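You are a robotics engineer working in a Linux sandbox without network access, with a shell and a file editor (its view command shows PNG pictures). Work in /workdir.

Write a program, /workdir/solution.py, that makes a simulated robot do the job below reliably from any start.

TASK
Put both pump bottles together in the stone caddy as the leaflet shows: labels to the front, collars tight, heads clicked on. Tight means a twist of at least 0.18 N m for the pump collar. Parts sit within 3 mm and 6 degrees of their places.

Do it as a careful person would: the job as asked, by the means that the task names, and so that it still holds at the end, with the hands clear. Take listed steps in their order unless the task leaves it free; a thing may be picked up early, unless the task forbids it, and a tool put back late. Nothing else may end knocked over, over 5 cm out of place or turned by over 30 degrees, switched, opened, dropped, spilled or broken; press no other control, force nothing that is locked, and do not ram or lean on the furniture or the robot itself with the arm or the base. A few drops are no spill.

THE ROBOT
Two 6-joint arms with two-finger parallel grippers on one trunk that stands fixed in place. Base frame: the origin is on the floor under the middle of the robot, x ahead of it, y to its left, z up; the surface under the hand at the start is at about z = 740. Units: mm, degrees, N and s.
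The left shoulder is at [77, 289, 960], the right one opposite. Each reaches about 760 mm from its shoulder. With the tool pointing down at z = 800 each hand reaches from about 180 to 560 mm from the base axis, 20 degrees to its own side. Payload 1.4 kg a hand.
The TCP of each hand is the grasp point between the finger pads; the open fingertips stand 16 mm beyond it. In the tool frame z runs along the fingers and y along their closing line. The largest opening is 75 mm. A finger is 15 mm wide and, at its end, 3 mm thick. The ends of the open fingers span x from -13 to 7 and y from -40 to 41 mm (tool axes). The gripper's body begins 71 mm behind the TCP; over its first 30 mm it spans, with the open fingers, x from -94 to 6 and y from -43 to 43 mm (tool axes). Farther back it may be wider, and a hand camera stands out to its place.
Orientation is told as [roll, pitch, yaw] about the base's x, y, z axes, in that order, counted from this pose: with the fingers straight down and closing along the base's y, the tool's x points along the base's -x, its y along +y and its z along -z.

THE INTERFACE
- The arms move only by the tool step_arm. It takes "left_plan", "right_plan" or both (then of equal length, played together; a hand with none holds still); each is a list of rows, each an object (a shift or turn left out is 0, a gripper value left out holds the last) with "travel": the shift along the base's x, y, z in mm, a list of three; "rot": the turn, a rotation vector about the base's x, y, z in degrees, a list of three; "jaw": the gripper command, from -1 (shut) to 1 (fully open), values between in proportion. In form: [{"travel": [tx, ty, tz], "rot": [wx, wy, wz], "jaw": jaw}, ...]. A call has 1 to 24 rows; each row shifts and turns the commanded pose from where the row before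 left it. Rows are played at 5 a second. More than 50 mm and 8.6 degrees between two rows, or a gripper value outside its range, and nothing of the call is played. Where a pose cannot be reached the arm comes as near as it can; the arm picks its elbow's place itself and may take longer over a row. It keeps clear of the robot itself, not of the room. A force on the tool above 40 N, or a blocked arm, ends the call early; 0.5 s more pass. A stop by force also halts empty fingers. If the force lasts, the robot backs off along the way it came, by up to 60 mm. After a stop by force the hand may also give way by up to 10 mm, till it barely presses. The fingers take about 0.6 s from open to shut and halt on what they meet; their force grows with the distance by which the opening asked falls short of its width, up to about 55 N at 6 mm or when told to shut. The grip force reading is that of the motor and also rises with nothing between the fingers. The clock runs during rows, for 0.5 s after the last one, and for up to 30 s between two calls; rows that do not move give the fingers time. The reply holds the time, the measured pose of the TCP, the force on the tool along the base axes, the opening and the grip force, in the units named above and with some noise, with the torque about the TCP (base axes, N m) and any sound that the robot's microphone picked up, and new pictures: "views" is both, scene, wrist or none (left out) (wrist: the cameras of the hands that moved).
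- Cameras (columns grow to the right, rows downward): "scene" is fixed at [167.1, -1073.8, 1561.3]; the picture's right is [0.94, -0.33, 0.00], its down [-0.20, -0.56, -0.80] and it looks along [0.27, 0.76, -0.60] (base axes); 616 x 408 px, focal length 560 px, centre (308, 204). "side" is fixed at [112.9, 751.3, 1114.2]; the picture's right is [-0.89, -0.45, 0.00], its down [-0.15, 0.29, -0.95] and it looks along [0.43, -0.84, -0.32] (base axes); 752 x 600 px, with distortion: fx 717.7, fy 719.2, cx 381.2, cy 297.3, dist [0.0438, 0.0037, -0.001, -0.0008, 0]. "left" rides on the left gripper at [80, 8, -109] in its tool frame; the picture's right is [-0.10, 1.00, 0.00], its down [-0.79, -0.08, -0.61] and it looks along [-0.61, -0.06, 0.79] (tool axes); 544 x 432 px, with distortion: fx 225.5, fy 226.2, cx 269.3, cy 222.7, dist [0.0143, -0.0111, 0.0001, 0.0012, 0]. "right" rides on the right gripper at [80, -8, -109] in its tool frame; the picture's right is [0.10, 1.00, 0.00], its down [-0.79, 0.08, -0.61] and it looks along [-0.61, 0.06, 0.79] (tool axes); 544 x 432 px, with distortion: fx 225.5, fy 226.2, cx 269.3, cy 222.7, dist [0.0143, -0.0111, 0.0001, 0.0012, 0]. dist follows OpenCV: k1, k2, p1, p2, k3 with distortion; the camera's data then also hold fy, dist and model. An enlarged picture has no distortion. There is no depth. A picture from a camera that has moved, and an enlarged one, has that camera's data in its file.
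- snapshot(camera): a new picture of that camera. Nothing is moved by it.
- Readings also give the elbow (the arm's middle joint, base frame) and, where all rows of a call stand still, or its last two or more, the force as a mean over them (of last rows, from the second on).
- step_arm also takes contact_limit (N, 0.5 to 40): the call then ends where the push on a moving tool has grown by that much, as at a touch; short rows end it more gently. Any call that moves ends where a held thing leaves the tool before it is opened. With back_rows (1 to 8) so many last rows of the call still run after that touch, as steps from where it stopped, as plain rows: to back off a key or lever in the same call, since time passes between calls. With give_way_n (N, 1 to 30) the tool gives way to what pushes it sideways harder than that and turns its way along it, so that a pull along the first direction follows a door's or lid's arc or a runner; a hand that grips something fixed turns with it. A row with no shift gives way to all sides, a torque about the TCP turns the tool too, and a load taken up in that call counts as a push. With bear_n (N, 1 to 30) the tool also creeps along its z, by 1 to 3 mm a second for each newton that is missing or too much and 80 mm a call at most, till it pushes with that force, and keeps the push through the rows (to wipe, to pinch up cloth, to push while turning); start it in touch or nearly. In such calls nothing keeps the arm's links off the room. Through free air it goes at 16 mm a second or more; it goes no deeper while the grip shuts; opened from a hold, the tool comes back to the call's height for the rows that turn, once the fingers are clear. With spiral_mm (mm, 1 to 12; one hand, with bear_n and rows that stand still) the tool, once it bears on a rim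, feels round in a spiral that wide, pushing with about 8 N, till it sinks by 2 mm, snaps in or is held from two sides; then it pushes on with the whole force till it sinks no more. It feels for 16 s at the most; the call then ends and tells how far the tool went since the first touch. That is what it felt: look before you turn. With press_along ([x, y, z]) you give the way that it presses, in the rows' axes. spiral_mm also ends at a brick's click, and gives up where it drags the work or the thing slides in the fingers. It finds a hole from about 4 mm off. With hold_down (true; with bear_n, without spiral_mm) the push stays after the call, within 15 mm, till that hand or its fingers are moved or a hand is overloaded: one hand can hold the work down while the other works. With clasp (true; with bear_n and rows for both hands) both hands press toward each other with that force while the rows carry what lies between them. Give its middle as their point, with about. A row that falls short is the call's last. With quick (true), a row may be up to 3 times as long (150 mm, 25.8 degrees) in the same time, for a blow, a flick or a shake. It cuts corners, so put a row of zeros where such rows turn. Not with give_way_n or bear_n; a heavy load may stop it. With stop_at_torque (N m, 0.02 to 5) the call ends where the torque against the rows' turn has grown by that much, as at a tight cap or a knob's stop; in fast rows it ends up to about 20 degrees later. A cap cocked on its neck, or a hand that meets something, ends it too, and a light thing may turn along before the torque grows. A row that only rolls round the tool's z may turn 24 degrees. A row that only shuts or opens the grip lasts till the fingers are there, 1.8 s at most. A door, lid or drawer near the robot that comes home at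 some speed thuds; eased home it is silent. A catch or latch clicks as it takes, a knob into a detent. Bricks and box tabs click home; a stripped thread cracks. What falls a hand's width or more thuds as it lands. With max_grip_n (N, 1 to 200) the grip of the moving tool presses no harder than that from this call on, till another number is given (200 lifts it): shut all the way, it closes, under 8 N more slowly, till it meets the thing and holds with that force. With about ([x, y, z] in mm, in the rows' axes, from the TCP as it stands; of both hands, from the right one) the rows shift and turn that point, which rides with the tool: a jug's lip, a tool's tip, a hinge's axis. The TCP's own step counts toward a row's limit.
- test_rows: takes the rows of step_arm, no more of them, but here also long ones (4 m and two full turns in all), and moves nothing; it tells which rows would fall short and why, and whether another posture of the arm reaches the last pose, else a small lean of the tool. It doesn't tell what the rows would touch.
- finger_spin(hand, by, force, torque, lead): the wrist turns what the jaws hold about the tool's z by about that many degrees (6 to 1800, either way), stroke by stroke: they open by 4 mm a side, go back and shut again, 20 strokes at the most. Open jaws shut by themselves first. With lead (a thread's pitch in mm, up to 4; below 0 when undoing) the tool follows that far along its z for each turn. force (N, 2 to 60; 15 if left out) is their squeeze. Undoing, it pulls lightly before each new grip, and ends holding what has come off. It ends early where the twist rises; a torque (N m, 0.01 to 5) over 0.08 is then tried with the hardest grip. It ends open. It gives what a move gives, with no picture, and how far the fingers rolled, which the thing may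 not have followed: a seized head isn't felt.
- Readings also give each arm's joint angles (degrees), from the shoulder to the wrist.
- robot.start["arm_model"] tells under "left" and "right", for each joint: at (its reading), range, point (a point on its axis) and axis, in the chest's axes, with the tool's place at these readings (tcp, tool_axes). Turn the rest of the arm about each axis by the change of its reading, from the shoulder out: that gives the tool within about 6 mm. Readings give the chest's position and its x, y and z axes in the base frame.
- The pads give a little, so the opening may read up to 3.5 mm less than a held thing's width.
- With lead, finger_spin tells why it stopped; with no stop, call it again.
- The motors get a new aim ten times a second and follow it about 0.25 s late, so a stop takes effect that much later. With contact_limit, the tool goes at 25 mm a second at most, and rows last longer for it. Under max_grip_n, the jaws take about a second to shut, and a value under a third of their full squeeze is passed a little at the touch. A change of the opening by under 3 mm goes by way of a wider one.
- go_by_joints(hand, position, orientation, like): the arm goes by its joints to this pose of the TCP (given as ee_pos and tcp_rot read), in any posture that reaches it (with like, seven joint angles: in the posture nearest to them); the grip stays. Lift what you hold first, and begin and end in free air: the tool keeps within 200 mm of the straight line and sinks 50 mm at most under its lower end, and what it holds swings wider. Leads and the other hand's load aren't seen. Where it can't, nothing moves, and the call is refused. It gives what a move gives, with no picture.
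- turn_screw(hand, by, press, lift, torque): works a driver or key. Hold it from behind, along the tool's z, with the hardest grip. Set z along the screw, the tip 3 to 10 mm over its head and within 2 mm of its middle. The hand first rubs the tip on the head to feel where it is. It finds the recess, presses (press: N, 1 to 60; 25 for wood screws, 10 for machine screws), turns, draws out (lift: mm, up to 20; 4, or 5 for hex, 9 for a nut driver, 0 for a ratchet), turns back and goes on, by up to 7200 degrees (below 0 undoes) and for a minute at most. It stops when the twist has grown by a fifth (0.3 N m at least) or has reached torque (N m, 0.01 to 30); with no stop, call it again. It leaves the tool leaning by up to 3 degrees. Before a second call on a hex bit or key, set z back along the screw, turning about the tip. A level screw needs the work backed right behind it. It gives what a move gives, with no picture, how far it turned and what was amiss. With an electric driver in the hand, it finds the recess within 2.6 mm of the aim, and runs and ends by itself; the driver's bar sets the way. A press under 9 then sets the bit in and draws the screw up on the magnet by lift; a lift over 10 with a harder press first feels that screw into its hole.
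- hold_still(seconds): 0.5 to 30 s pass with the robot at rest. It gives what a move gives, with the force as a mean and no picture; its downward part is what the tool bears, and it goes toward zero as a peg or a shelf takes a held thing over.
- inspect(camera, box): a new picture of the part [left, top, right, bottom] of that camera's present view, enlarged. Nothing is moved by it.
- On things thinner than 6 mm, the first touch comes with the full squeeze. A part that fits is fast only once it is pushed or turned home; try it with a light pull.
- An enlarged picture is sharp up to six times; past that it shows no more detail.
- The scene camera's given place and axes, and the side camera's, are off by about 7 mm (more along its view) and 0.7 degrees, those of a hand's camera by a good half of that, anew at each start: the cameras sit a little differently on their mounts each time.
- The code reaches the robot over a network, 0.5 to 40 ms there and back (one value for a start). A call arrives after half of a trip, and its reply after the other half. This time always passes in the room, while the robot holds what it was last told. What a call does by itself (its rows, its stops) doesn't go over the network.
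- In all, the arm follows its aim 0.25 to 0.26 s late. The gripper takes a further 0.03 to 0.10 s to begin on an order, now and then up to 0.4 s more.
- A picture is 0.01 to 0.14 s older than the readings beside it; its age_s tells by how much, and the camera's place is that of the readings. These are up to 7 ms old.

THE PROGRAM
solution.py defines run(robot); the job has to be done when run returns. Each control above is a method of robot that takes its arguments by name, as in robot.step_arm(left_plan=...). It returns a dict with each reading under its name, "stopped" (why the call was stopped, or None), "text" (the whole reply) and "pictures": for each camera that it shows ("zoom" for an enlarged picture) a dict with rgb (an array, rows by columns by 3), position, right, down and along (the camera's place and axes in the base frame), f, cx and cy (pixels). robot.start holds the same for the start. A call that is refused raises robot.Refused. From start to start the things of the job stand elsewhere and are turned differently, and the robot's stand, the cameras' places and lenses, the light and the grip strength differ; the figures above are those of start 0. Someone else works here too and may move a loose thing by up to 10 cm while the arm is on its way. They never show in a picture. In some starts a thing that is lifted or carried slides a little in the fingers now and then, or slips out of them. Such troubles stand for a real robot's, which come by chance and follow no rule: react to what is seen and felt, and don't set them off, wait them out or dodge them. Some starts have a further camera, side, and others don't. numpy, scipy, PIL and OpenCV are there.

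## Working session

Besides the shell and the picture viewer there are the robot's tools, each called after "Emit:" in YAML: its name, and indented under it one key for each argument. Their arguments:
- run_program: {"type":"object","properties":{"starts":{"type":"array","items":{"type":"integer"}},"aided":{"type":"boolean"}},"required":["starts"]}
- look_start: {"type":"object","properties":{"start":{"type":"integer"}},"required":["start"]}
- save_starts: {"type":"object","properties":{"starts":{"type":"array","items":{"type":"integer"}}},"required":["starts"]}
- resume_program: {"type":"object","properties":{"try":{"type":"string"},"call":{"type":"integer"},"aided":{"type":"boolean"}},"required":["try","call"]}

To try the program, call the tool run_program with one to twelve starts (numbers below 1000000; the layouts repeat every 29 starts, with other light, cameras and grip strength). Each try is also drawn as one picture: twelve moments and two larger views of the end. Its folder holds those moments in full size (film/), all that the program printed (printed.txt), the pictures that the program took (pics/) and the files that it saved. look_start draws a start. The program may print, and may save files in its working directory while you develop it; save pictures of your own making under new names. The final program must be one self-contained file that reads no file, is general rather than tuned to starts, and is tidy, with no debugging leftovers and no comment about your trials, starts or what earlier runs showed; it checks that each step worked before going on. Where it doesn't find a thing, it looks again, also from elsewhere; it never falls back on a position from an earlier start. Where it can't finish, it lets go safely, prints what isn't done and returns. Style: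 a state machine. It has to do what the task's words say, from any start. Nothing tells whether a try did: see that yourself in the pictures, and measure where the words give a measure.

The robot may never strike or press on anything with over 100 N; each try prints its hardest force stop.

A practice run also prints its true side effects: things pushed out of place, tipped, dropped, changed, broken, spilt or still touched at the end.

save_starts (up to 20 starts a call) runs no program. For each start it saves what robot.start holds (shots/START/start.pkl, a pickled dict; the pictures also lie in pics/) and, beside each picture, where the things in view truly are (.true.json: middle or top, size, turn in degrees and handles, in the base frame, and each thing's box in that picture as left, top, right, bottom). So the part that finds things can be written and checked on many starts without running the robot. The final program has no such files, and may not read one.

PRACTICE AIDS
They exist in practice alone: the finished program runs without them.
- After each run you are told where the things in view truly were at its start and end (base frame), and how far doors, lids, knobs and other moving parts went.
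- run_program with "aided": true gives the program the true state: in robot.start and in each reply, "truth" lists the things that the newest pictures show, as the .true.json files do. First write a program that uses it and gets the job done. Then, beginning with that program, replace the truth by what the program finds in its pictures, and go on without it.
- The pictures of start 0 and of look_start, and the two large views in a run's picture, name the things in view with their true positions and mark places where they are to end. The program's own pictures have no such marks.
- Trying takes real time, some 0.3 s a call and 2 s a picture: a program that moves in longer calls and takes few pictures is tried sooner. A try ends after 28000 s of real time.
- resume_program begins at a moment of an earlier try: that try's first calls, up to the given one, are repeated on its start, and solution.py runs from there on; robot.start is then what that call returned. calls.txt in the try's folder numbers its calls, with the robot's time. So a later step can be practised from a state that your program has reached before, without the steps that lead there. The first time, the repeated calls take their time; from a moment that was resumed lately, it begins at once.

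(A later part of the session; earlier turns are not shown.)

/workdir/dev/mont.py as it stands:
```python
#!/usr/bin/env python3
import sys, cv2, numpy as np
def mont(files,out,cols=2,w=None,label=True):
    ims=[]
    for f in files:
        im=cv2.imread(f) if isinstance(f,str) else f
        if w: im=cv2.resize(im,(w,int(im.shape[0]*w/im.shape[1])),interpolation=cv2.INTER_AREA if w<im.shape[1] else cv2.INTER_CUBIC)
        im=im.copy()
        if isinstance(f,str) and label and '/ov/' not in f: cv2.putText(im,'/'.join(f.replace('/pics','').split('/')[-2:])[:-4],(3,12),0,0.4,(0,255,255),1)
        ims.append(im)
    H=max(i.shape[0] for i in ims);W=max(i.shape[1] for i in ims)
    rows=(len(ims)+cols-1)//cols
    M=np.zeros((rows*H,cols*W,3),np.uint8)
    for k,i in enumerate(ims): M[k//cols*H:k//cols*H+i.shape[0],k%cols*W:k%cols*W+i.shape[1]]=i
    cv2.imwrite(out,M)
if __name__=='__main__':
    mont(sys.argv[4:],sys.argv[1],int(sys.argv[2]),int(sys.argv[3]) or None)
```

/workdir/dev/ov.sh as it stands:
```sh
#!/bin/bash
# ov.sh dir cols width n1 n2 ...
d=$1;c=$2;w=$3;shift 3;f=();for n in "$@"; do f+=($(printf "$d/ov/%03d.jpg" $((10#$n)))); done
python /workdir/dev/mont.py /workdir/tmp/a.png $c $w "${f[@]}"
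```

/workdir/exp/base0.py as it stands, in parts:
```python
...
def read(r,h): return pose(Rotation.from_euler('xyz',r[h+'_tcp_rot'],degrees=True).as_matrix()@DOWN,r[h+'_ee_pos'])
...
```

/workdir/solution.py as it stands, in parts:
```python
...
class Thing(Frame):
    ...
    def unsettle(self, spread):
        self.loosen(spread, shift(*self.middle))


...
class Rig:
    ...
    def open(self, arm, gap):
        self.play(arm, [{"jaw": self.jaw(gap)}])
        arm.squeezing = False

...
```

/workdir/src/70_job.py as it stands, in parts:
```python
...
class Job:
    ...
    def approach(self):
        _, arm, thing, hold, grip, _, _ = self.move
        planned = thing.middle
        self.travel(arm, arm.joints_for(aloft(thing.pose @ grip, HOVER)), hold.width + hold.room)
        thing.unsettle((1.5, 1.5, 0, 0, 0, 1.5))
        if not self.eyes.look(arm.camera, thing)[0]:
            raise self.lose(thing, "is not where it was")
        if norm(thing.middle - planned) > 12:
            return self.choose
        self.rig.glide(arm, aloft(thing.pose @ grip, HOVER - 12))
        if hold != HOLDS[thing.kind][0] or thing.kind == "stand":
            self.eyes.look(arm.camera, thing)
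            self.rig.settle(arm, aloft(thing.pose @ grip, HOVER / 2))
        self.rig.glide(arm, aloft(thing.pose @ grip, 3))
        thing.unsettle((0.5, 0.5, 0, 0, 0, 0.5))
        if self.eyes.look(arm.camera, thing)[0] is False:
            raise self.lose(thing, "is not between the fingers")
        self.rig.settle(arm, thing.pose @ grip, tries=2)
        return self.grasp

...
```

View /workdir/tmp/a.png

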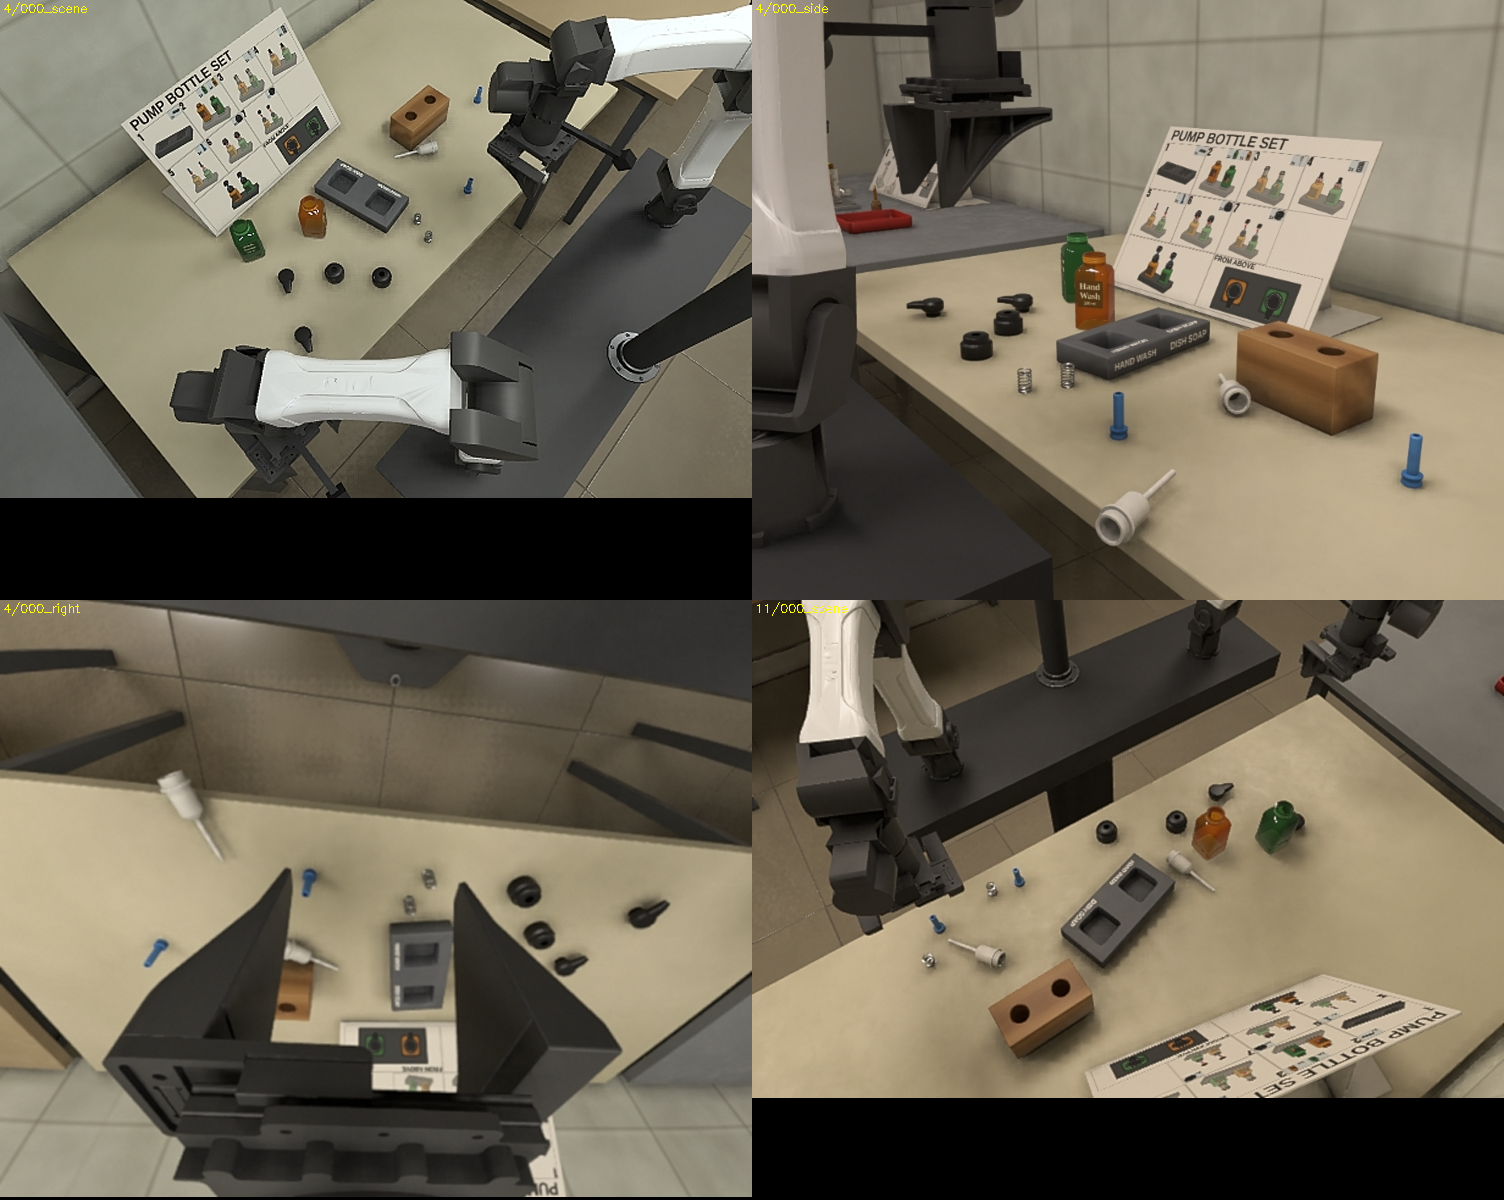

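```bash
cd /workdir && cat > tmp/s.py <<'E'
from dev.sub import *
sub('src/70_job.py','''        thing.unsettle((1.5, 1.5, 0, 0, 0, 1.5))
''','''        rocking = 2.5 * (thing.kind == "barrel")
        thing.unsettle((1.5, 1.5, 0, rocking, rocking, 1.5))
''')
E
python -m tmp.s; dev/B; python -c "import ast;ast.parse(open('solution.py').read())"; free -m; df -h /workdir | tail -1; du -sh runs
(for i in $(seq 1 200); do free -m | awk 'NR==2{print $3}'; sleep 15; done > tmp/mem.txt 2>&1 &) 
```

```text
2363 lines
               total        used        free      shared  buff/cache   available
Mem:            3984         354        3592          13         279        3630
Swap:              0           0           0
/dev/vda        252G  4.6G   77G   6% /
2.9G	runs
```

Emit:
run_program:
  starts: [4,5,15,16,10,17,18,2,8,11,12,13]
  aided: true

```text
start 4: the program ran to its end; ended at 807 s after 664 calls; force stops 0; side effects: none; picture: runs/025_start4/film.png
truly, at the start (base frame, mm): stone caddy middle [581.0, 34.0, 756.0], turned 9.0 degrees; hand wash bottle middle [604.0, 161.0, 794.0], turned -51.0 degrees; pump barrel middle [346.0, -279.0, 753.0], turned -69.0 degrees; pump spring middle [446.0, -7.0, 753.0], turned 123.0 degrees; pump piston middle [569.0, -389.0, 764.0], turned -22.0 degrees; dish soap bottle middle [664.0, 295.0, 794.0], turned -113.0 degrees; pump barrel middle [574.0, -148.0, 752.0], turned -34.0 degrees; pump spring middle [398.0, 11.0, 753.0], turned 81.0 degrees; pump piston middle [414.0, -152.0, 764.0], turned -177.0 degrees; pump collar middle [488.0, 213.0, 755.0], turned 12.0 degrees; pump head middle [546.0, 296.0, 752.0], turned -126.0 degrees; pump collar middle [407.0, 152.0, 755.0], turned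 -14.0 degrees; pump head middle [425.0, 356.0, 752.0], turned -111.0 degrees
truly, at the end (base frame, mm): stone caddy middle [581.0, 34.0, 756.0], turned 9.0 degrees; hand wash bottle middle [529.0, 26.0, 802.0], turned 8.0 degrees; pump barrel middle [530.0, 26.0, 815.0], turned 53.0 degrees; pump spring middle [530.0, 27.0, 843.0], turned 154.0 degrees; pump piston middle [530.0, 26.0, 880.0], turned -7.0 degrees; dish soap bottle middle [632.0, 42.0, 802.0], turned 8.0 degrees; pump barrel middle [632.0, 43.0, 815.0], turned 124.0 degrees; pump spring middle [632.0, 42.0, 843.0], turned 91.0 degrees; pump piston middle [632.0, 43.0, 880.0], turned -105.0 degrees; pump collar middle [632.0, 42.0, 858.0], turned 9.0 degrees; pump head middle [531.0, 15.0, 906.0], turned 10.0 degrees; pump collar middle [529.0, 26.0, 858.0], turned -78.0 degrees; pump head middle [633.0, 32.0, 906.0], turned 7.0 degrees
Both pump bottles are put together.

start 5: the program ran to its end; ended at 746 s after 608 calls; force stops 0; side effects: none; picture: runs/025_start5/film.png
truly, at the start (base frame, mm): stone caddy middle [550.0, -92.0, 756.0], turned -70.0 degrees; hand wash bottle middle [492.0, 79.0, 794.0], turned 7.0 degrees; pump barrel middle [608.0, -444.0, 752.0], turned 49.0 degrees; pump spring middle [481.0, -345.0, 753.0], turned 129.0 degrees; pump piston middle [408.0, -219.0, 764.0], turned -96.0 degrees; dish soap bottle middle [668.0, 198.0, 794.0], turned 111.0 degrees; pump barrel middle [407.0, -159.0, 752.0], turned 117.0 degrees; pump spring middle [662.0, -137.0, 753.0], turned 104.0 degrees; pump piston middle [365.0, -402.0, 764.0], turned 44.0 degrees; pump collar middle [381.0, -43.0, 755.0], turned 155.0 degrees; pump head middle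 [494.0, 185.0, 752.0], turned -60.0 degrees; pump collar middle [412.0, 124.0, 755.0], turned 112.0 degrees; pump head middle [447.0, 315.0, 752.0], turned -112.0 degrees; pump stand middle [622.0, -315.0, 778.0], turned -90.0 degrees
truly, at the end (base frame, mm): stone caddy middle [550.0, -92.0, 756.0], turned -70.0 degrees; hand wash bottle middle [532.0, -43.0, 802.0], turned -71.0 degrees; pump barrel middle [568.0, -141.0, 815.0], turned 42.0 degrees; pump spring middle [568.0, -140.0, 843.0], turned -132.0 degrees; pump piston middle [532.0, -43.0, 880.0], turned -17.0 degrees; dish soap bottle middle [568.0, -141.0, 802.0], turned -71.0 degrees; pump barrel middle [532.0, -43.0, 815.0], turned 34.0 degrees; pump spring middle [531.0, -43.0, 843.0], turned 23.0 degrees; pump piston middle [569.0, -140.0, 880.0], turned 97.0 degrees; pump collar middle [532.0, -43.0, 858.0], turned 114.0 degrees; pump head middle [559.0, -144.0, 906.0], turned -69.0 degrees; pump collar middle [568.0, -141.0, 858.0], turned 73.0 degrees; pump head middle [522.0, -47.0, 906.0], turned -68.0 degrees; pump stand middle [622.0, -315.0, 778.0], turned -90.0 degrees
Setback in approach: the spring is not where it was.
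Both pump bottles are put together.

start 15: the program ran to its end; ended at 632 s after 782 calls; force stops 0; side effects: none; picture: runs/025_start15/film.png
truly, at the start (base frame, mm): stone caddy middle [574.0, -157.0, 756.0], turned -80.0 degrees; hand wash bottle middle [789.0, -66.0, 794.0], turned -81.0 degrees; pump barrel middle [770.0, -445.0, 752.0], turned 43.0 degrees; pump spring middle [411.0, -112.0, 753.0], turned -101.0 degrees; pump piston middle [764.0, -292.0, 764.0], turned 1.0 degrees; dish soap bottle middle [590.0, 62.0, 794.0], turned -86.0 degrees; pump barrel middle [481.0, -380.0, 752.0], turned 129.0 degrees; pump spring middle [461.0, -301.0, 753.0], turned -154.0 degrees; pump piston middle [450.0, -534.0, 764.0], turned -153.0 degrees; pump collar middle [455.0, -35.0, 755.0], turned -15.0 degrees; pump head middle [498.0, 114.0, 752.0], turned -106.0 degrees; pump collar middle [498.0, 38.0, 755.0], turned -66.0 degrees; pump head middle [506.0, 203.0, 752.0], turned -105.0 degrees; pump stand middle [672.0, -415.0, 778.0], turned -90.0 degrees
truly, at the end (base frame, mm): stone caddy middle [426.0, -417.0, 788.0], turned -15.0 degrees; hand wash bottle middle [390.0, -357.0, 784.0], turned -16.0 degrees; pump barrel middle [488.0, -368.0, 782.0], turned -175.0 degrees; pump spring middle [411.0, -112.0, 753.0], turned -101.0 degrees; pump piston middle [432.0, 59.0, 764.0], turned 1.0 degrees; dish soap bottle middle [485.0, -381.0, 784.0], turned -10.0 degrees; pump barrel middle [492.0, -302.0, 766.0], turned -129.0 degrees; pump spring middle [392.0, -470.0, 753.0], turned 35.0 degrees; pump piston middle [450.0, -534.0, 764.0], turned -153.0 degrees; pump collar middle [455.0, -35.0, 755.0], turned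 -15.0 degrees; pump head middle [498.0, 114.0, 752.0], turned -106.0 degrees; pump collar middle [498.0, 38.0, 755.0], turned -66.0 degrees; pump head middle [506.0, 203.0, 752.0], turned -105.0 degrees
Setback in grasp: the fingers did not close on the stand.
Setback in grasp: the fingers did not close on the stand.
Setback in grasp: the right arm was stopped: stopped in row 4 (right hand): the held thing left the tool; the commanded pose is now the measured one.
Setback in grasp: the fingers did not close on the stand.
Setback in confirm: the barrel does not sit right.
Setback in approach: the barrel is not where it was.
Setback in search: there is no place to look from.
Setback in insert: the barrel is not seen where it should be.
Setback in carry: the right arm was stopped: stopped in row 16 (right hand): the arm was blocked; the commanded pose is now the measured one.
Setback in set_down: the barrel did not stay where it was put.
Setback in insert: the barrel is not seen where it should be.
Setback in carry: the right arm was stopped: stopped in row 22 (right hand): the arm was blocked; the commanded pose is now the measured one.
Setback in set_down: the barrel did not stay where it was put.
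Setback in insert: the barrel is not seen where it should be.
Setback in insert: the barrel is not seen where it should be.
Setback in set_down: the barrel did not stay where it was put.
Not done: the barrel is not in place in the amber bottle's pocket; the spring is not in place in the amber bottle's pocket; the piston is not in place in the amber bottle's pocket; the collar is not in place in the amber bottle's pocket; the head is not in place in the amber bottle's pocket; the barrel is not in place in the green bottle's pocket; the spring is not in place in the green bottle's pocket; the piston is not in place in the green bottle's pocket; the collar is not in place in the green bottle's pocket; the head is not in place in the green bottle's pocket.

start 16: the program ran to its end; ended at 757 s after 628 calls; force stops 0; side effects: none; picture: runs/025_start16/film.png
truly, at the start (base frame, mm): stone caddy middle [475.0, -58.0, 756.0], turned 171.0 degrees; hand wash bottle middle [533.0, 92.0, 794.0], turned -119.0 degrees; pump barrel middle [664.0, -385.0, 752.0], turned 168.0 degrees; pump spring middle [585.0, -190.0, 753.0], turned 56.0 degrees; pump piston middle [326.0, -370.0, 764.0], turned -49.0 degrees; dish soap bottle middle [511.0, 190.0, 794.0], turned -94.0 degrees; pump barrel middle [533.0, -470.0, 752.0], turned 104.0 degrees; pump spring middle [308.0, -170.0, 753.0], turned 170.0 degrees; pump piston middle [457.0, -416.0, 764.0], turned -117.0 degrees; pump collar middle [413.0, 59.0, 755.0], turned 20.0 degrees; pump head middle [527.0, 261.0, 752.0], turned -94.0 degrees; pump collar middle [324.0, 159.0, 755.0], turned -106.0 degrees; pump head middle [488.0, 350.0, 752.0], turned -60.0 degrees; pump stand middle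 [572.0, -315.0, 778.0], turned -90.0 degrees; leaflet middle [720.0, -18.0, 873.0], turned -91.0 degrees
truly, at the end (base frame, mm): stone caddy middle [475.0, -58.0, 756.0], turned 171.0 degrees; hand wash bottle middle [526.0, -66.0, 802.0], turned 170.0 degrees; pump barrel middle [526.0, -67.0, 815.0], turned -146.0 degrees; pump spring middle [528.0, -67.0, 843.0], turned 31.0 degrees; pump piston middle [526.0, -67.0, 880.0], turned 89.0 degrees; dish soap bottle middle [423.0, -50.0, 802.0], turned 169.0 degrees; pump barrel middle [423.0, -50.0, 815.0], turned 176.0 degrees; pump spring middle [424.0, -49.0, 843.0], turned -148.0 degrees; pump piston middle [424.0, -50.0, 880.0], turned -33.0 degrees; pump collar middle [526.0, -66.0, 858.0], turned -52.0 degrees; pump head middle [528.0, -56.0, 906.0], turned 171.0 degrees; pump collar middle [423.0, -50.0, 858.0], turned 120.0 degrees; pump head middle [425.0, -40.0, 906.0], turned 170.0 degrees; pump stand middle [572.0, -315.0, 778.0], turned -90.0 degrees
Setback in insert: the collar does not go in.
Both pump bottles are put together.

start 10: the program ran to its end; ended at 849 s after 727 calls; force stops 0; side effects: none; picture: runs/025_start10/film.png
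truly, at the start (base frame, mm): stone caddy middle [575.0, 15.0, 756.0], turned -134.0 degrees; hand wash bottle middle [565.0, 234.0, 794.0], turned -48.0 degrees; pump barrel middle [455.0, -316.0, 752.0], turned 52.0 degrees; pump spring middle [704.0, -122.0, 753.0], turned -64.0 degrees; pump piston middle [401.0, -193.0, 764.0], turned -54.0 degrees; dish soap bottle middle [676.0, 285.0, 794.0], turned 69.0 degrees; pump barrel middle [472.0, -191.0, 752.0], turned 24.0 degrees; pump spring middle [357.0, -348.0, 753.0], turned -28.0 degrees; pump piston middle [414.0, -90.0, 764.0], turned 71.0 degrees; pump collar middle [406.0, 48.0, 755.0], turned 27.0 degrees; pump head middle [453.0, 324.0, 752.0], turned -7.0 degrees; pump collar middle [424.0, 156.0, 755.0], turned -61.0 degrees; pump head middle [588.0, 327.0, 752.0], turned 133.0 degrees; pump stand middle [622.0, -215.0, 778.0], turned -90.0 degrees
truly, at the end (base frame, mm): stone caddy middle [575.0, 15.0, 756.0], turned -134.0 degrees; hand wash bottle middle [611.0, 52.0, 802.0], turned -135.0 degrees; pump piston middle [539.0, -24.0, 880.0], turned -77.0 degrees; dish soap bottle middle [539.0, -23.0, 802.0], turned -134.0 degrees; pump piston middle [611.0, 52.0, 880.0], turned 157.0 degrees; pump collar middle [539.0, -23.0, 858.0], turned 17.0 degrees; pump head middle [604.0, 59.0, 906.0], turned -135.0 degrees; pump collar middle [611.0, 52.0, 858.0], turned -166.0 degrees; pump head middle [531.0, -16.0, 906.0], turned -135.0 degrees
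Setback in approach: the head is not where it was.
Both pump bottles are put together.

start 17: the program ran to its end; ended at 803 s after 691 calls; force stops 1, the hardest at 40 N; side effects: none; picture: runs/025_start17/film.png
truly, at the start (base frame, mm): stone caddy middle [470.0, 30.0, 756.0], turned -159.0 degrees; hand wash bottle middle [522.0, 192.0, 794.0], turned 163.0 degrees; pump barrel middle [640.0, 56.0, 752.0], turned -29.0 degrees; pump spring middle [522.0, -109.0, 753.0], turned -113.0 degrees; pump piston middle [441.0, -286.0, 764.0], turned 115.0 degrees; dish soap bottle middle [580.0, 309.0, 794.0], turned -129.0 degrees; pump barrel middle [421.0, -201.0, 752.0], turned 165.0 degrees; pump spring middle [461.0, -109.0, 753.0], turned 169.0 degrees; pump piston middle [629.0, -360.0, 764.0], turned -99.0 degrees; pump collar middle [358.0, 177.0, 755.0], turned -113.0 degrees; pump head middle [459.0, 301.0, 752.0], turned -102.0 degrees; pump collar middle [388.0, 271.0, 755.0], turned -107.0 degrees; pump head middle [468.0, 384.0, 752.0], turned -65.0 degrees; pump stand middle [572.0, -215.0, 778.0], turned -90.0 degrees
truly, at the end (base frame, mm): stone caddy middle [470.0, 30.0, 756.0], turned -159.0 degrees; hand wash bottle middle [519.0, 48.0, 802.0], turned -159.0 degrees; pump barrel middle [422.0, 11.0, 815.0], turned -25.0 degrees; pump spring middle [421.0, 10.0, 843.0], turned 133.0 degrees; pump piston middle [519.0, 48.0, 880.0], turned 154.0 degrees; dish soap bottle middle [422.0, 11.0, 802.0], turned -161.0 degrees; pump barrel middle [519.0, 48.0, 815.0], turned 67.0 degrees; pump spring middle [517.0, 49.0, 843.0], turned 141.0 degrees; pump piston middle [423.0, 11.0, 880.0], turned -100.0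 degrees; pump collar middle [519.0, 48.0, 858.0], turned 147.0 degrees; pump head middle [419.0, 21.0, 906.0], turned -160.0 degrees; pump collar middle [422.0, 11.0, 858.0], turned -172.0 degrees; pump head middle [515.0, 58.0, 906.0], turned -160.0 degrees; pump stand middle [572.0, -216.0, 778.0], turned -90.0 degrees
Setback in carry: the right arm was stopped: stopped in row 2 (right hand): the held thing left the tool; the commanded pose is now the measured one.
Setback in approach: the right arm was stopped: stopped in row 3 (right hand): the force on the tool passed its limit at 40 N (the readings are from after the stop); the commanded pose is now the measured one.
Both pump bottles are put together.

start 18: the program ran to its end; ended at 530 s after 502 calls; force stops 0; side effects: none; picture: runs/025_start18/film.png
truly, at the start (base frame, mm): stone caddy middle [600.0, -12.0, 756.0], turned -94.0 degrees; hand wash bottle middle [760.0, 59.0, 794.0], turned -57.0 degrees; pump barrel middle [544.0, -216.0, 752.0], turned 69.0 degrees; pump spring middle [471.0, -97.0, 753.0], turned 173.0 degrees; pump piston middle [710.0, -97.0, 764.0], turned -151.0 degrees; dish soap bottle middle [663.0, 255.0, 794.0], turned -114.0 degrees; pump barrel middle [554.0, -405.0, 752.0], turned 179.0 degrees; pump spring middle [757.0, -319.0, 753.0], turned 158.0 degrees; pump piston middle [416.0, -138.0, 764.0], turned -106.0 degrees; pump collar middle [436.0, -25.0, 755.0], turned -12.0 degrees; pump head middle [555.0, 262.0, 752.0], turned -110.0 degrees; pump collar middle [494.0, 179.0, 755.0], turned 24.0 degrees; pump head middle [445.0, 314.0, 752.0], turned -59.0 degrees
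truly, at the end (base frame, mm): stone caddy middle [600.0, -12.0, 756.0], turned -94.0 degrees; hand wash bottle middle [603.0, 40.0, 802.0], turned -93.0 degrees; pump barrel middle [597.0, -63.0, 815.0], turned 17.0 degrees; pump spring middle [604.0, 39.0, 843.0], turned -120.0 degrees; pump piston middle [710.0, -97.0, 764.0], turned -151.0 degrees; dish soap bottle middle [597.0, -64.0, 802.0], turned -94.0 degrees; pump barrel middle [604.0, 40.0, 815.0], turned -173.0 degrees; pump spring middle [757.0, -319.0, 753.0], turned 158.0 degrees; pump piston middle [416.0, -138.0, 764.0], turned -106.0 degrees; pump collar middle [436.0, -25.0, 755.0], turned -12.0 degrees; pump head middle [555.0, 262.0, 752.0], turned -110.0 degrees; pump collar middle [494.0, 179.0, 755.0], turned 24.0 degrees; pump head middle [445.0, 314.0, 752.0], turned -59.0 degrees
Setback in grasp: the fingers did not close on the stand.
Setback in carry: the right arm was stopped: stopped in row 7 (right hand): the held thing left the tool; the commanded pose is now the measured one.
Not done: the piston is not in place in the amber bottle's pocket; the collar is not in place in the amber bottle's pocket; the head is not in place in the amber bottle's pocket; the spring is not in place in the green bottle's pocket; the piston is not in place in the green bottle's pocket; the collar is not in place in the green bottle's pocket; the head is not in place in the green bottle's pocket.

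start 2: the program ran to its end; ended at 702 s after 577 calls; force stops 0; side effects: none; picture: runs/025_start2/film.png
truly, at the start (base frame, mm): stone caddy middle [521.0, -40.0, 756.0], turned -95.0 degrees; hand wash bottle middle [498.0, 114.0, 794.0], turned -58.0 degrees; pump barrel middle [509.0, -424.0, 752.0], turned 115.0 degrees; pump spring middle [317.0, -153.0, 753.0], turned -68.0 degrees; pump piston middle [499.0, -198.0, 764.0], turned -121.0 degrees; dish soap bottle middle [645.0, 193.0, 794.0], turned -63.0 degrees; pump barrel middle [394.0, -159.0, 751.0], turned -14.0 degrees; pump spring middle [617.0, 3.0, 753.0], turned 69.0 degrees; pump piston middle [671.0, -201.0, 764.0], turned -8.0 degrees; pump collar middle [321.0, 49.0, 755.0], turned -84.0 degrees; pump head middle [410.0, 271.0, 752.0], turned 163.0 degrees; pump collar middle [349.0, 183.0, 755.0], turned -100.0 degrees; pump head middle [537.0, 350.0, 752.0], turned -55.0 degrees; pump stand middle [572.0, -265.0, 778.0], turned -90.0 degrees
truly, at the end (base frame, mm): stone caddy middle [521.0, -40.0, 756.0], turned -95.0 degrees; hand wash bottle middle [525.0, 12.0, 802.0], turned -97.0 degrees; pump barrel middle [516.0, -92.0, 815.0], turned 61.0 degrees; pump spring middle [526.0, 12.0, 843.0], turned -120.0 degrees; pump piston middle [525.0, 12.0, 880.0], turned -59.0 degrees; dish soap bottle middle [516.0, -92.0, 802.0], turned -97.0 degrees; pump barrel middle [525.0, 12.0, 815.0], turned 91.0 degrees; pump spring middle [516.0, -93.0, 843.0], turned 145.0 degrees; pump piston middle [516.0, -92.0, 880.0], turned -35.0 degrees; pump collar middle [525.0, 12.0, 858.0], turned -122.0 degrees; pump head middle [506.0, -91.0, 906.0], turned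 -96.0 degrees; pump collar middle [516.0, -92.0, 858.0], turned -177.0 degrees; pump head middle [515.0, 13.0, 906.0], turned -95.0 degrees; pump stand middle [572.0, -265.0, 778.0], turned -90.0 degrees
Setback in approach: the collar is not where it was.
Both pump bottles are put together.

start 8: the program ran to its end; ended at 409 s after 334 calls; force stops 0; side effects: none; picture: runs/025_start8/film.png
truly, at the start (base frame, mm): stone caddy middle [466.0, -25.0, 756.0], turned 172.0 degrees; hand wash bottle middle [521.0, 123.0, 794.0], turned -59.0 degrees; pump barrel middle [443.0, -374.0, 751.0], turned 57.0 degrees; pump spring middle [451.0, -182.0, 753.0], turned 83.0 degrees; pump piston middle [575.0, -158.0, 764.0], turned 86.0 degrees; dish soap bottle middle [572.0, 242.0, 794.0], turned -110.0 degrees; pump barrel middle [335.0, -335.0, 751.0], turned 152.0 degrees; pump spring middle [507.0, -165.0, 753.0], turned -143.0 degrees; pump piston middle [317.0, -227.0, 764.0], turned -19.0 degrees; pump collar middle [333.0, 92.0, 755.0], turned -64.0 degrees; pump head middle [430.0, 216.0, 752.0], turned 120.0 degrees; pump collar middle [343.0, 170.0, 755.0], turned -59.0 degrees; pump head middle [344.0, 331.0, 752.0], turned -123.0 degrees; pump stand middle [572.0, -265.0, 778.0], turned -90.0 degrees
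truly, at the end (base frame, mm): stone caddy middle [466.0, -25.0, 756.0], turned 172.0 degrees; hand wash bottle middle [518.0, -32.0, 802.0], turned 173.0 degrees; pump barrel middle [414.0, -18.0, 815.0], turned 177.0 degrees; pump spring middle [451.0, -182.0, 753.0], turned 83.0 degrees; pump piston middle [575.0, -158.0, 764.0], turned 86.0 degrees; dish soap bottle middle [414.0, -18.0, 802.0], turned 172.0 degrees; pump barrel middle [518.0, -33.0, 815.0], turned -180.0 degrees; pump spring middle [507.0, -165.0, 753.0], turned -143.0 degrees; pump piston middle [317.0, -227.0, 764.0], turned -19.0 degrees; pump collar middle [333.0, 92.0, 755.0], turned -64.0 degrees; pump head middle [430.0, 216.0, 752.0], turned 120.0 degrees; pump collar middle [343.0, 170.0, 755.0], turned -59.0 degrees; pump head middle [344.0, 331.0, 752.0], turned -123.0 degrees; pump stand middle [572.0, -265.0, 778.0], turned -90.0 degrees
Setback in confirm: the barrel does not sit right.
Setback in approach: the barrel is not where it was.
Not done: the spring is not in place in the amber bottle's pocket; the piston is not in place in the amber bottle's pocket; the collar is not in place in the amber bottle's pocket; the head is not in place in the amber bottle's pocket; the barrel is not in place in the green bottle's pocket; the spring is not in place in the green bottle's pocket; the piston is not in place in the green bottle's pocket; the collar is not in place in the green bottle's pocket; the head is not in place in the green bottle's pocket.

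start 11: the program ran to its end; ended at 685 s after 552 calls; force stops 0; side effects: none; picture: runs/025_start11/film.png
truly, at the start (base frame, mm): stone caddy middle [435.0, -167.0, 756.0], turned -74.0 degrees; hand wash bottle middle [414.0, 52.0, 794.0], turned -88.0 degrees; pump barrel middle [447.0, -15.0, 752.0], turned -76.0 degrees; pump spring middle [274.0, -335.0, 753.0], turned -95.0 degrees; pump piston middle [283.0, -285.0, 764.0], turned 162.0 degrees; dish soap bottle middle [472.0, 161.0, 794.0], turned -94.0 degrees; pump barrel middle [361.0, -411.0, 752.0], turned 124.0 degrees; pump spring middle [338.0, -482.0, 753.0], turned 106.0 degrees; pump piston middle [287.0, -444.0, 764.0], turned -166.0 degrees; pump collar middle [283.0, -95.0, 755.0], turned -77.0 degrees; pump head middle [459.0, 222.0, 752.0], turned -96.0 degrees; pump collar middle [339.0, 30.0, 755.0], turned 93.0 degrees; pump head middle [328.0, 150.0, 752.0], turned 172.0 degrees; pump stand middle [522.0, -365.0, 778.0], turned -90.0 degrees
truly, at the end (base frame, mm): stone caddy middle [435.0, -167.0, 756.0], turned -74.0 degrees; hand wash bottle middle [420.0, -117.0, 802.0], turned -75.0 degrees; pump barrel middle [450.0, -217.0, 815.0], turned 9.0 degrees; pump spring middle [420.0, -117.0, 843.0], turned -13.0 degrees; pump piston middle [420.0, -117.0, 880.0], turned 124.0 degrees; dish soap bottle middle [450.0, -217.0, 802.0], turned -75.0 degrees; pump barrel middle [420.0, -117.0, 815.0], turned 173.0 degrees; pump spring middle [451.0, -216.0, 843.0], turned 131.0 degrees; pump piston middle [450.0, -217.0, 880.0], turned 120.0 degrees; pump collar middle [450.0, -217.0, 858.0], turned -157.0 degrees; pump head middle [440.0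, -220.0, 906.0], turned -73.0 degrees; pump collar middle [420.0, -117.0, 858.0], turned 66.0 degrees; pump head middle [410.0, -120.0, 906.0], turned -74.0 degrees; pump stand middle [522.0, -365.0, 778.0], turned -90.0 degrees
Both pump bottles are put together.

start 12: the program ran to its end; ended at 659 s after 543 calls; force stops 0; side effects: none; picture: runs/025_start12/film.png
truly, at the start (base frame, mm): stone caddy middle [488.0, -163.0, 756.0], turned -89.0 degrees; hand wash bottle middle [627.0, -37.0, 794.0], turned -96.0 degrees; pump barrel middle [377.0, -396.0, 752.0], turned -176.0 degrees; pump spring middle [325.0, -591.0, 753.0], turned 92.0 degrees; pump piston middle [363.0, -237.0, 764.0], turned -159.0 degrees; dish soap bottle middle [649.0, 114.0, 794.0], turned -93.0 degrees; pump barrel middle [643.0, -251.0, 752.0], turned -85.0 degrees; pump spring middle [483.0, -303.0, 753.0], turned 56.0 degrees; pump piston middle [649.0, -308.0, 764.0], turned 20.0 degrees; pump collar middle [336.0, -65.0, 755.0], turned 40.0 degrees; pump head middle [451.0, 28.0, 752.0], turned -124.0 degrees; pump collar middle [336.0, 46.0, 755.0], turned -55.0 degrees; pump head middle [427.0, 198.0, 752.0], turned -117.0 degrees; pump stand middle [572.0, -415.0, 778.0], turned -90.0 degrees
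truly, at the end (base frame, mm): stone caddy middle [488.0, -163.0, 756.0], turned -89.0 degrees; hand wash bottle middle [487.0, -111.0, 802.0], turned -89.0 degrees; pump barrel middle [490.0, -215.0, 815.0], turned 32.0 degrees; pump spring middle [489.0, -216.0, 843.0], turned 174.0 degrees; pump piston middle [490.0, -215.0, 880.0], turned 123.0 degrees; dish soap bottle middle [489.0, -215.0, 802.0], turned -91.0 degrees; pump barrel middle [487.0, -111.0, 815.0], turned 50.0 degrees; pump spring middle [487.0, -113.0, 843.0], turned 98.0 degrees; pump piston middle [488.0, -111.0, 880.0], turned -13.0 degrees; pump collar middle [489.0, -215.0, 858.0], turned -52.0 degrees; pump head middle [479.0, -215.0, 906.0], turned -90.0 degrees; pump collar middle [487.0, -111.0, 858.0], turned -135.0 degrees; pump head middle [477.0, -111.0, 905.0], turned -90.0 degrees; pump stand middle [572.0, -415.0, 778.0], turned -90.0 degrees
Both pump bottles are put together.

start 13: the program ran to its end; ended at 675 s after 551 calls; force stops 0; side effects: none; picture: runs/025_start13/film.png
truly, at the start (base frame, mm): stone caddy middle [388.0, 32.0, 756.0], turned 155.0 degrees; hand wash bottle middle [433.0, 211.0, 794.0], turned -94.0 degrees; pump barrel middle [526.0, 226.0, 752.0], turned 47.0 degrees; pump spring middle [443.0, -144.0, 753.0], turned -78.0 degrees; pump piston middle [424.0, -313.0, 764.0], turned -139.0 degrees; dish soap bottle middle [585.0, 320.0, 794.0], turned -136.0 degrees; pump barrel middle [380.0, -218.0, 752.0], turned -94.0 degrees; pump spring middle [459.0, -96.0, 753.0], turned -84.0 degrees; pump piston middle [316.0, -98.0, 764.0], turned -3.0 degrees; pump collar middle [344.0, 163.0, 755.0], turned -76.0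 degrees; pump head middle [431.0, 295.0, 752.0], turned 32.0 degrees; pump collar middle [327.0, 269.0, 755.0], turned -62.0 degrees; pump head middle [384.0, 376.0, 752.0], turned -115.0 degrees; pump stand middle [522.0, -215.0, 778.0], turned -90.0 degrees
truly, at the end (base frame, mm): stone caddy middle [388.0, 32.0, 756.0], turned 155.0 degrees; hand wash bottle middle [436.0, 10.0, 802.0], turned 154.0 degrees; pump barrel middle [436.0, 10.0, 815.0], turned -27.0 degrees; pump spring middle [341.0, 52.0, 843.0], turned 35.0 degrees; pump piston middle [342.0, 53.0, 880.0], turned -96.0 degrees; dish soap bottle middle [341.0, 53.0, 802.0], turned 154.0 degrees; pump barrel middle [341.0, 53.0, 815.0], turned 75.0 degrees; pump spring middle [437.0, 11.0, 843.0], turned -10.0 degrees; pump piston middle [436.0, 10.0, 880.0], turned -109.0 degrees; pump collar middle [341.0, 53.0, 858.0], turned 135.0 degrees; pump head middle [346.0, 63.0, 906.0], turned 155.0 degrees; pump collar middle [436.0, 10.0, 858.0], turned -179.0 degrees; pump head middle [441.0, 20.0, 906.0], turned 156.0 degrees; pump stand middle [522.0, -215.0, 778.0], turned -90.0 degrees
Both pump bottles are put together.
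```

```bash
cd /workdir; sort -n tmp/mem.txt | tail -1; cp -r src old/v3; dev/L 025_start8 'SETBACK|MOVE|KNOWN' | head -14
```

```text
2778
[64 t37 c26] KNOWN {} lea[830 41]t3 cad[467 -24]t3 sta[ 574 -265]t3 amb[522 124]t3 gre[573 243]t3 col[343 171]t3 col[333 93]t3 hea[344 333]t3 bar[ 335 -336]t3 hea[430 218]t3 pis[ 317 -228]t3 spr[ 508 -165]t3 sp
[64 t37 c27] MOVE amber amber left hold 0 cost 0.18 final True lean 36.0 from [523. 125. 794.] to [519. -32.] pick [-28. 52. 62. 62. -35. -84.]
[93 t71 c29] MOVE green green left hold 0 cost 0.03 final True lean 18.0 from [574. 243. 794.] to [416. -18.] pick [-6. 54. 56. 54. 6. 11.]
[124 t102 c31] MOVE barrel amber right hold 0 cost 0.47 final True lean 54.0 from [ 336. -337. 752.] to [519. -32.] pick [ 18. 48. 99. 51. 21. -40.]
[152 t137 c34] MOVE barrel green right hold 0 cost 1.14 final True lean 72.0 from [ 441. -375. 752.] to [413. -18.] pick [-18. 64. 60. 62. -8. 13.]
[184 t174 c37] SETBACK confirm the barrel does not sit right
[192 t178 c38] KNOWN {} lea[830 41]t3 cad[463 -24]t3 sta[ 570 -265]t3 col[339 172]t3 col[330 93]t3 hea[341 333]t3 hea[427 218]t3 pis[ 313 -227]t3 spr[ 504 -165]t3 spr[ 448 -182]t3 pis[ 573 -157]t3 bar[411 -17]t
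[192 t178 c40] MOVE barrel green right hold 0 cost 0.74 final True lean 18.0 from [412. -17. 806.] to [412. -18.] pick [ 39. 39. 79. 51. -15. -66.]
[194 t184 c40] SETBACK approach the barrel is not where it was
[203 t186 c43] KNOWN {'barrel': 1} lea[830 41]t3 cad[463 -24]t3 sta[ 570 -265]t3 col[339 172]t3 col[330 93]t3 hea[341 333]t3 hea[427 218]t3 pis[ 313 -227]t3 spr[ 504 -165]t3 spr[ 448 -182]t3 pis[ 573 -157]t3
[207 t193 c44] KNOWN {'barrel': 1} lea[830 41]t3 cad[463 -24]t3 sta[ 569 -265]t3 col[339 172]t3 col[329 93]t3 hea[341 333]t3 hea[427 218]t3 pis[ 313 -227]t3 spr[ 504 -165]t3 spr[ 448 -182]t3 pis[ 573 -157]t3
[211 t200 c45] KNOWN {'barrel': 1} lea[830 41]t3 cad[463 -24]t3 sta[ 569 -265]t3 col[339 172]t3 col[329 93]t3 hea[341 333]t3 hea[427 218]t3 pis[ 313 -227]t3 spr[ 504 -165]t3 spr[ 448 -182]t3 pis[ 573 -157]t3
[213 t204 c45] KNOWN {'barrel': 1} lea[830 41]t3 cad[463 -24]t3 sta[ 569 -265]t3 col[339 172]t3 col[329 93]t3 hea[341 333]t3 hea[427 218]t3 pis[ 313 -227]t3 spr[ 504 -165]t3 spr[ 448 -182]t3 pis[ 573 -157]t3
[217 t207 c46] KNOWN {'barrel': 1} lea[830 41]t3 cad[463 -24]t3 sta[ 569 -265]t3 col[339 172]t3 col[329 93]t3 hea[341 333]t3 hea[427 218]t3 pis[ 313 -227]t3 spr[ 504 -165]t3 spr[ 448 -182]t3 pis[ 573 -157]t3
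```

```bash
cd /workdir && W=170 dev/R 025_start8 180 194
```

```text
[180 t173 c36] right 1 rows [0 0 0] -> [406.8 -15.6 883.2] F [-1.4 -0.8 0.6] T [0.01, -0.01, 0.01] gap 44.3 0.1 
[180 t173 c36] == confirm
[181 t174 c36] right 4 rows [ 0.1 -0.2 39.7] -> [407.9 -15.9 921.5] F [ 0.1 0.5 -1.1] T [0.01, -0.02, 0.0] gap 44.3 0.0 
[182 t174 c36] fit 132 right green m0.85 s0.36 x0 step [ 0. -0.1 0.3 0.1 0. -0. ] scale 3.7
[182 t174 c36] green at [411.8 -17.4 802.4] tilt 0.3 yaw 171.3 TRUE d=[-2.2 0.6 0.4] tilt 0 yaw 172.0
[182 t174 c36] fit 133 right barrel m0.95 s0.26 x11 step [-0.5 1.6 -9.2 1.9 0.6 0.1] scale 3.6
[182 t174 c36] fit 134 right barrel m0.63 s0.24 x5 step [-0.1 0. -6.6 -0.1 0.1 -0. ] scale 3.5
[182 t174 c36] fit 135 right barrel m0.29 s0.32 x12 step [ 0.3 -1.1 -10.2 -1. -0.2 -0. ] scale 3.4
[182 t174 c36] fit 136 right barrel m0.16 s0.36 x6 step [ 0.1 -0.5 -7.4 -0.2 -0.2 -0. ] scale 3.4
[182 t174 c36] fit 137 right barrel m0.13 s0.41 x3 step [ 0.1 -0.3 -5.1 -0. -0.1 -0. ] scale 3.3
[182 t174 c36] fit 138 right barrel m0.11 s0.49 x1 step [ 0. -0.2 -3.6 0.1 -0.1 -0. ] scale 3.2
[182 t174 c36] fit 139 right barrel m0.95 s0.26 x11 step [-0.5 1.6 -9.2 1.9 0.6 0.1] scale 3.6
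[182 t174 c36] fit 140 right barrel m0.95 s0.26 x11 step [-0.5 1.6 -9.2 1.9 0.6 0.1] scale 3.6
[182 t174 c36] barrel at [411.8 -17.3 806.4] tilt 2.0 yaw 171.8 TRUE d=[-2.2 0.7 -8.6] tilt 0 yaw 177.0
[183 t174 c37] fit 141 scene green m0.90 s0.46 x0 step [-0.2 -0.5 0.6 -0. 0. -0.1] scale 3.5
[183 t174 c37] green at [411.7 -17.4 802.4] tilt 0.4 yaw 171.3 TRUE d=[-2.3 0.6 0.4] tilt 0 yaw 172.0
[183 t174 c37] fit 142 scene barrel m0.38 s0.26 x1 step [ 0.2 0.5 -0.7 0.1 -0.5 -0.2] scale 3.5
[184 t174 c37] fit 143 side green m0.87 s0.27 x0 step [-0.2 -1.3 -0.3 -0. 0. -0.1] scale 3.7
[184 t174 c37] green at [411.8 -17.4 802.5] tilt 0.4 yaw 171.3 TRUE d=[-2.2 0.6 0.5] tilt 0 yaw 172.0
[184 t174 c37] fit 144 side barrel m0.41 s0.34 x7 step [ 0.9 7.2 3.7 -0.2 -0.5 0.1] scale 3.7
[184 t174 c37] SETBACK confirm the barrel does not sit right
[184 t174 c37] == recover
[185 t176 c37] right 1 rows [0 0 0] -> [408. -15.9 921.5] F [-0.1 -0.3 -3.1] T [0.01, -0.01, 0.01] gap 44.3 0.2 
[186 t178 c37] right 4 rows [ 0.1 -0.1 39.8] -> [408. -15.9 961.3] F [ 0.5 1.3 -1.4] T [-0.02, -0.04, 0.01] gap 44.3 0.0 
[188 t178 c37] fit 145 scene caddy m0.99 s0.52 x0 step [-0.4 -0.9 0.6 -0.2 0. 0.2] scale 2.4
[188 t178 c37] caddy at [463.7 -24.6 755.8] tilt 0.2 yaw 172.3 TRUE d=[-2.3 0.4 -0.2] tilt 0 yaw 172.0
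[189 t178 c37] fit 146 scene head m0.06 s0.38 x1 step [-3.7 0.6 0.1 0. -0. 0.3] scale 4.2
[190 t178 c37] blob scene grey [263. 250.] 1765 [('collar', 1312, 0), ('head', 1311, 0)]
[192 t178 c38] KNOWN {} lea[830 41]t3 cad[463 -24]t3 sta[ 570 -265]t3 col[339 172]t3 col[330 93]t3 hea[341 333]t3 hea[427 218]t3 pis[ 313 -227]t3 spr[ 504 -165]t3 spr[ 44
[192 t178 c38] == choose
[192 t178 c40] MOVE barrel green right hold 0 cost 0.74 final True lean 18.0 from [412. -17. 806.] to [412. -18.] pick [ 39. 39. 79. 51. -15. -66.]
[192 t178 c40] == approach
[193 t184 c40] right 9 rows [ 6.7 11.7 -58.4] -> [414.5 -3.2 903.7] F [-3.1 -1.7 0.2] T [0.04, 0.04, -0.02] gap 46.0 0.2 
[194 t184 c40] fit 147 right barrel m0.48 s0.31 x4 step [-0.9 -0. 1.5 2.1 2.3 -0.1] scale 7.3
[194 t184 c40] SETBACK approach the barrel is not where it was
[194 t184 c40] == recover
```

```bash
cd /workdir && dev/ov.sh runs/025_start8 3 480 133 134 142 144 147 132
```

```text
(no output)
```

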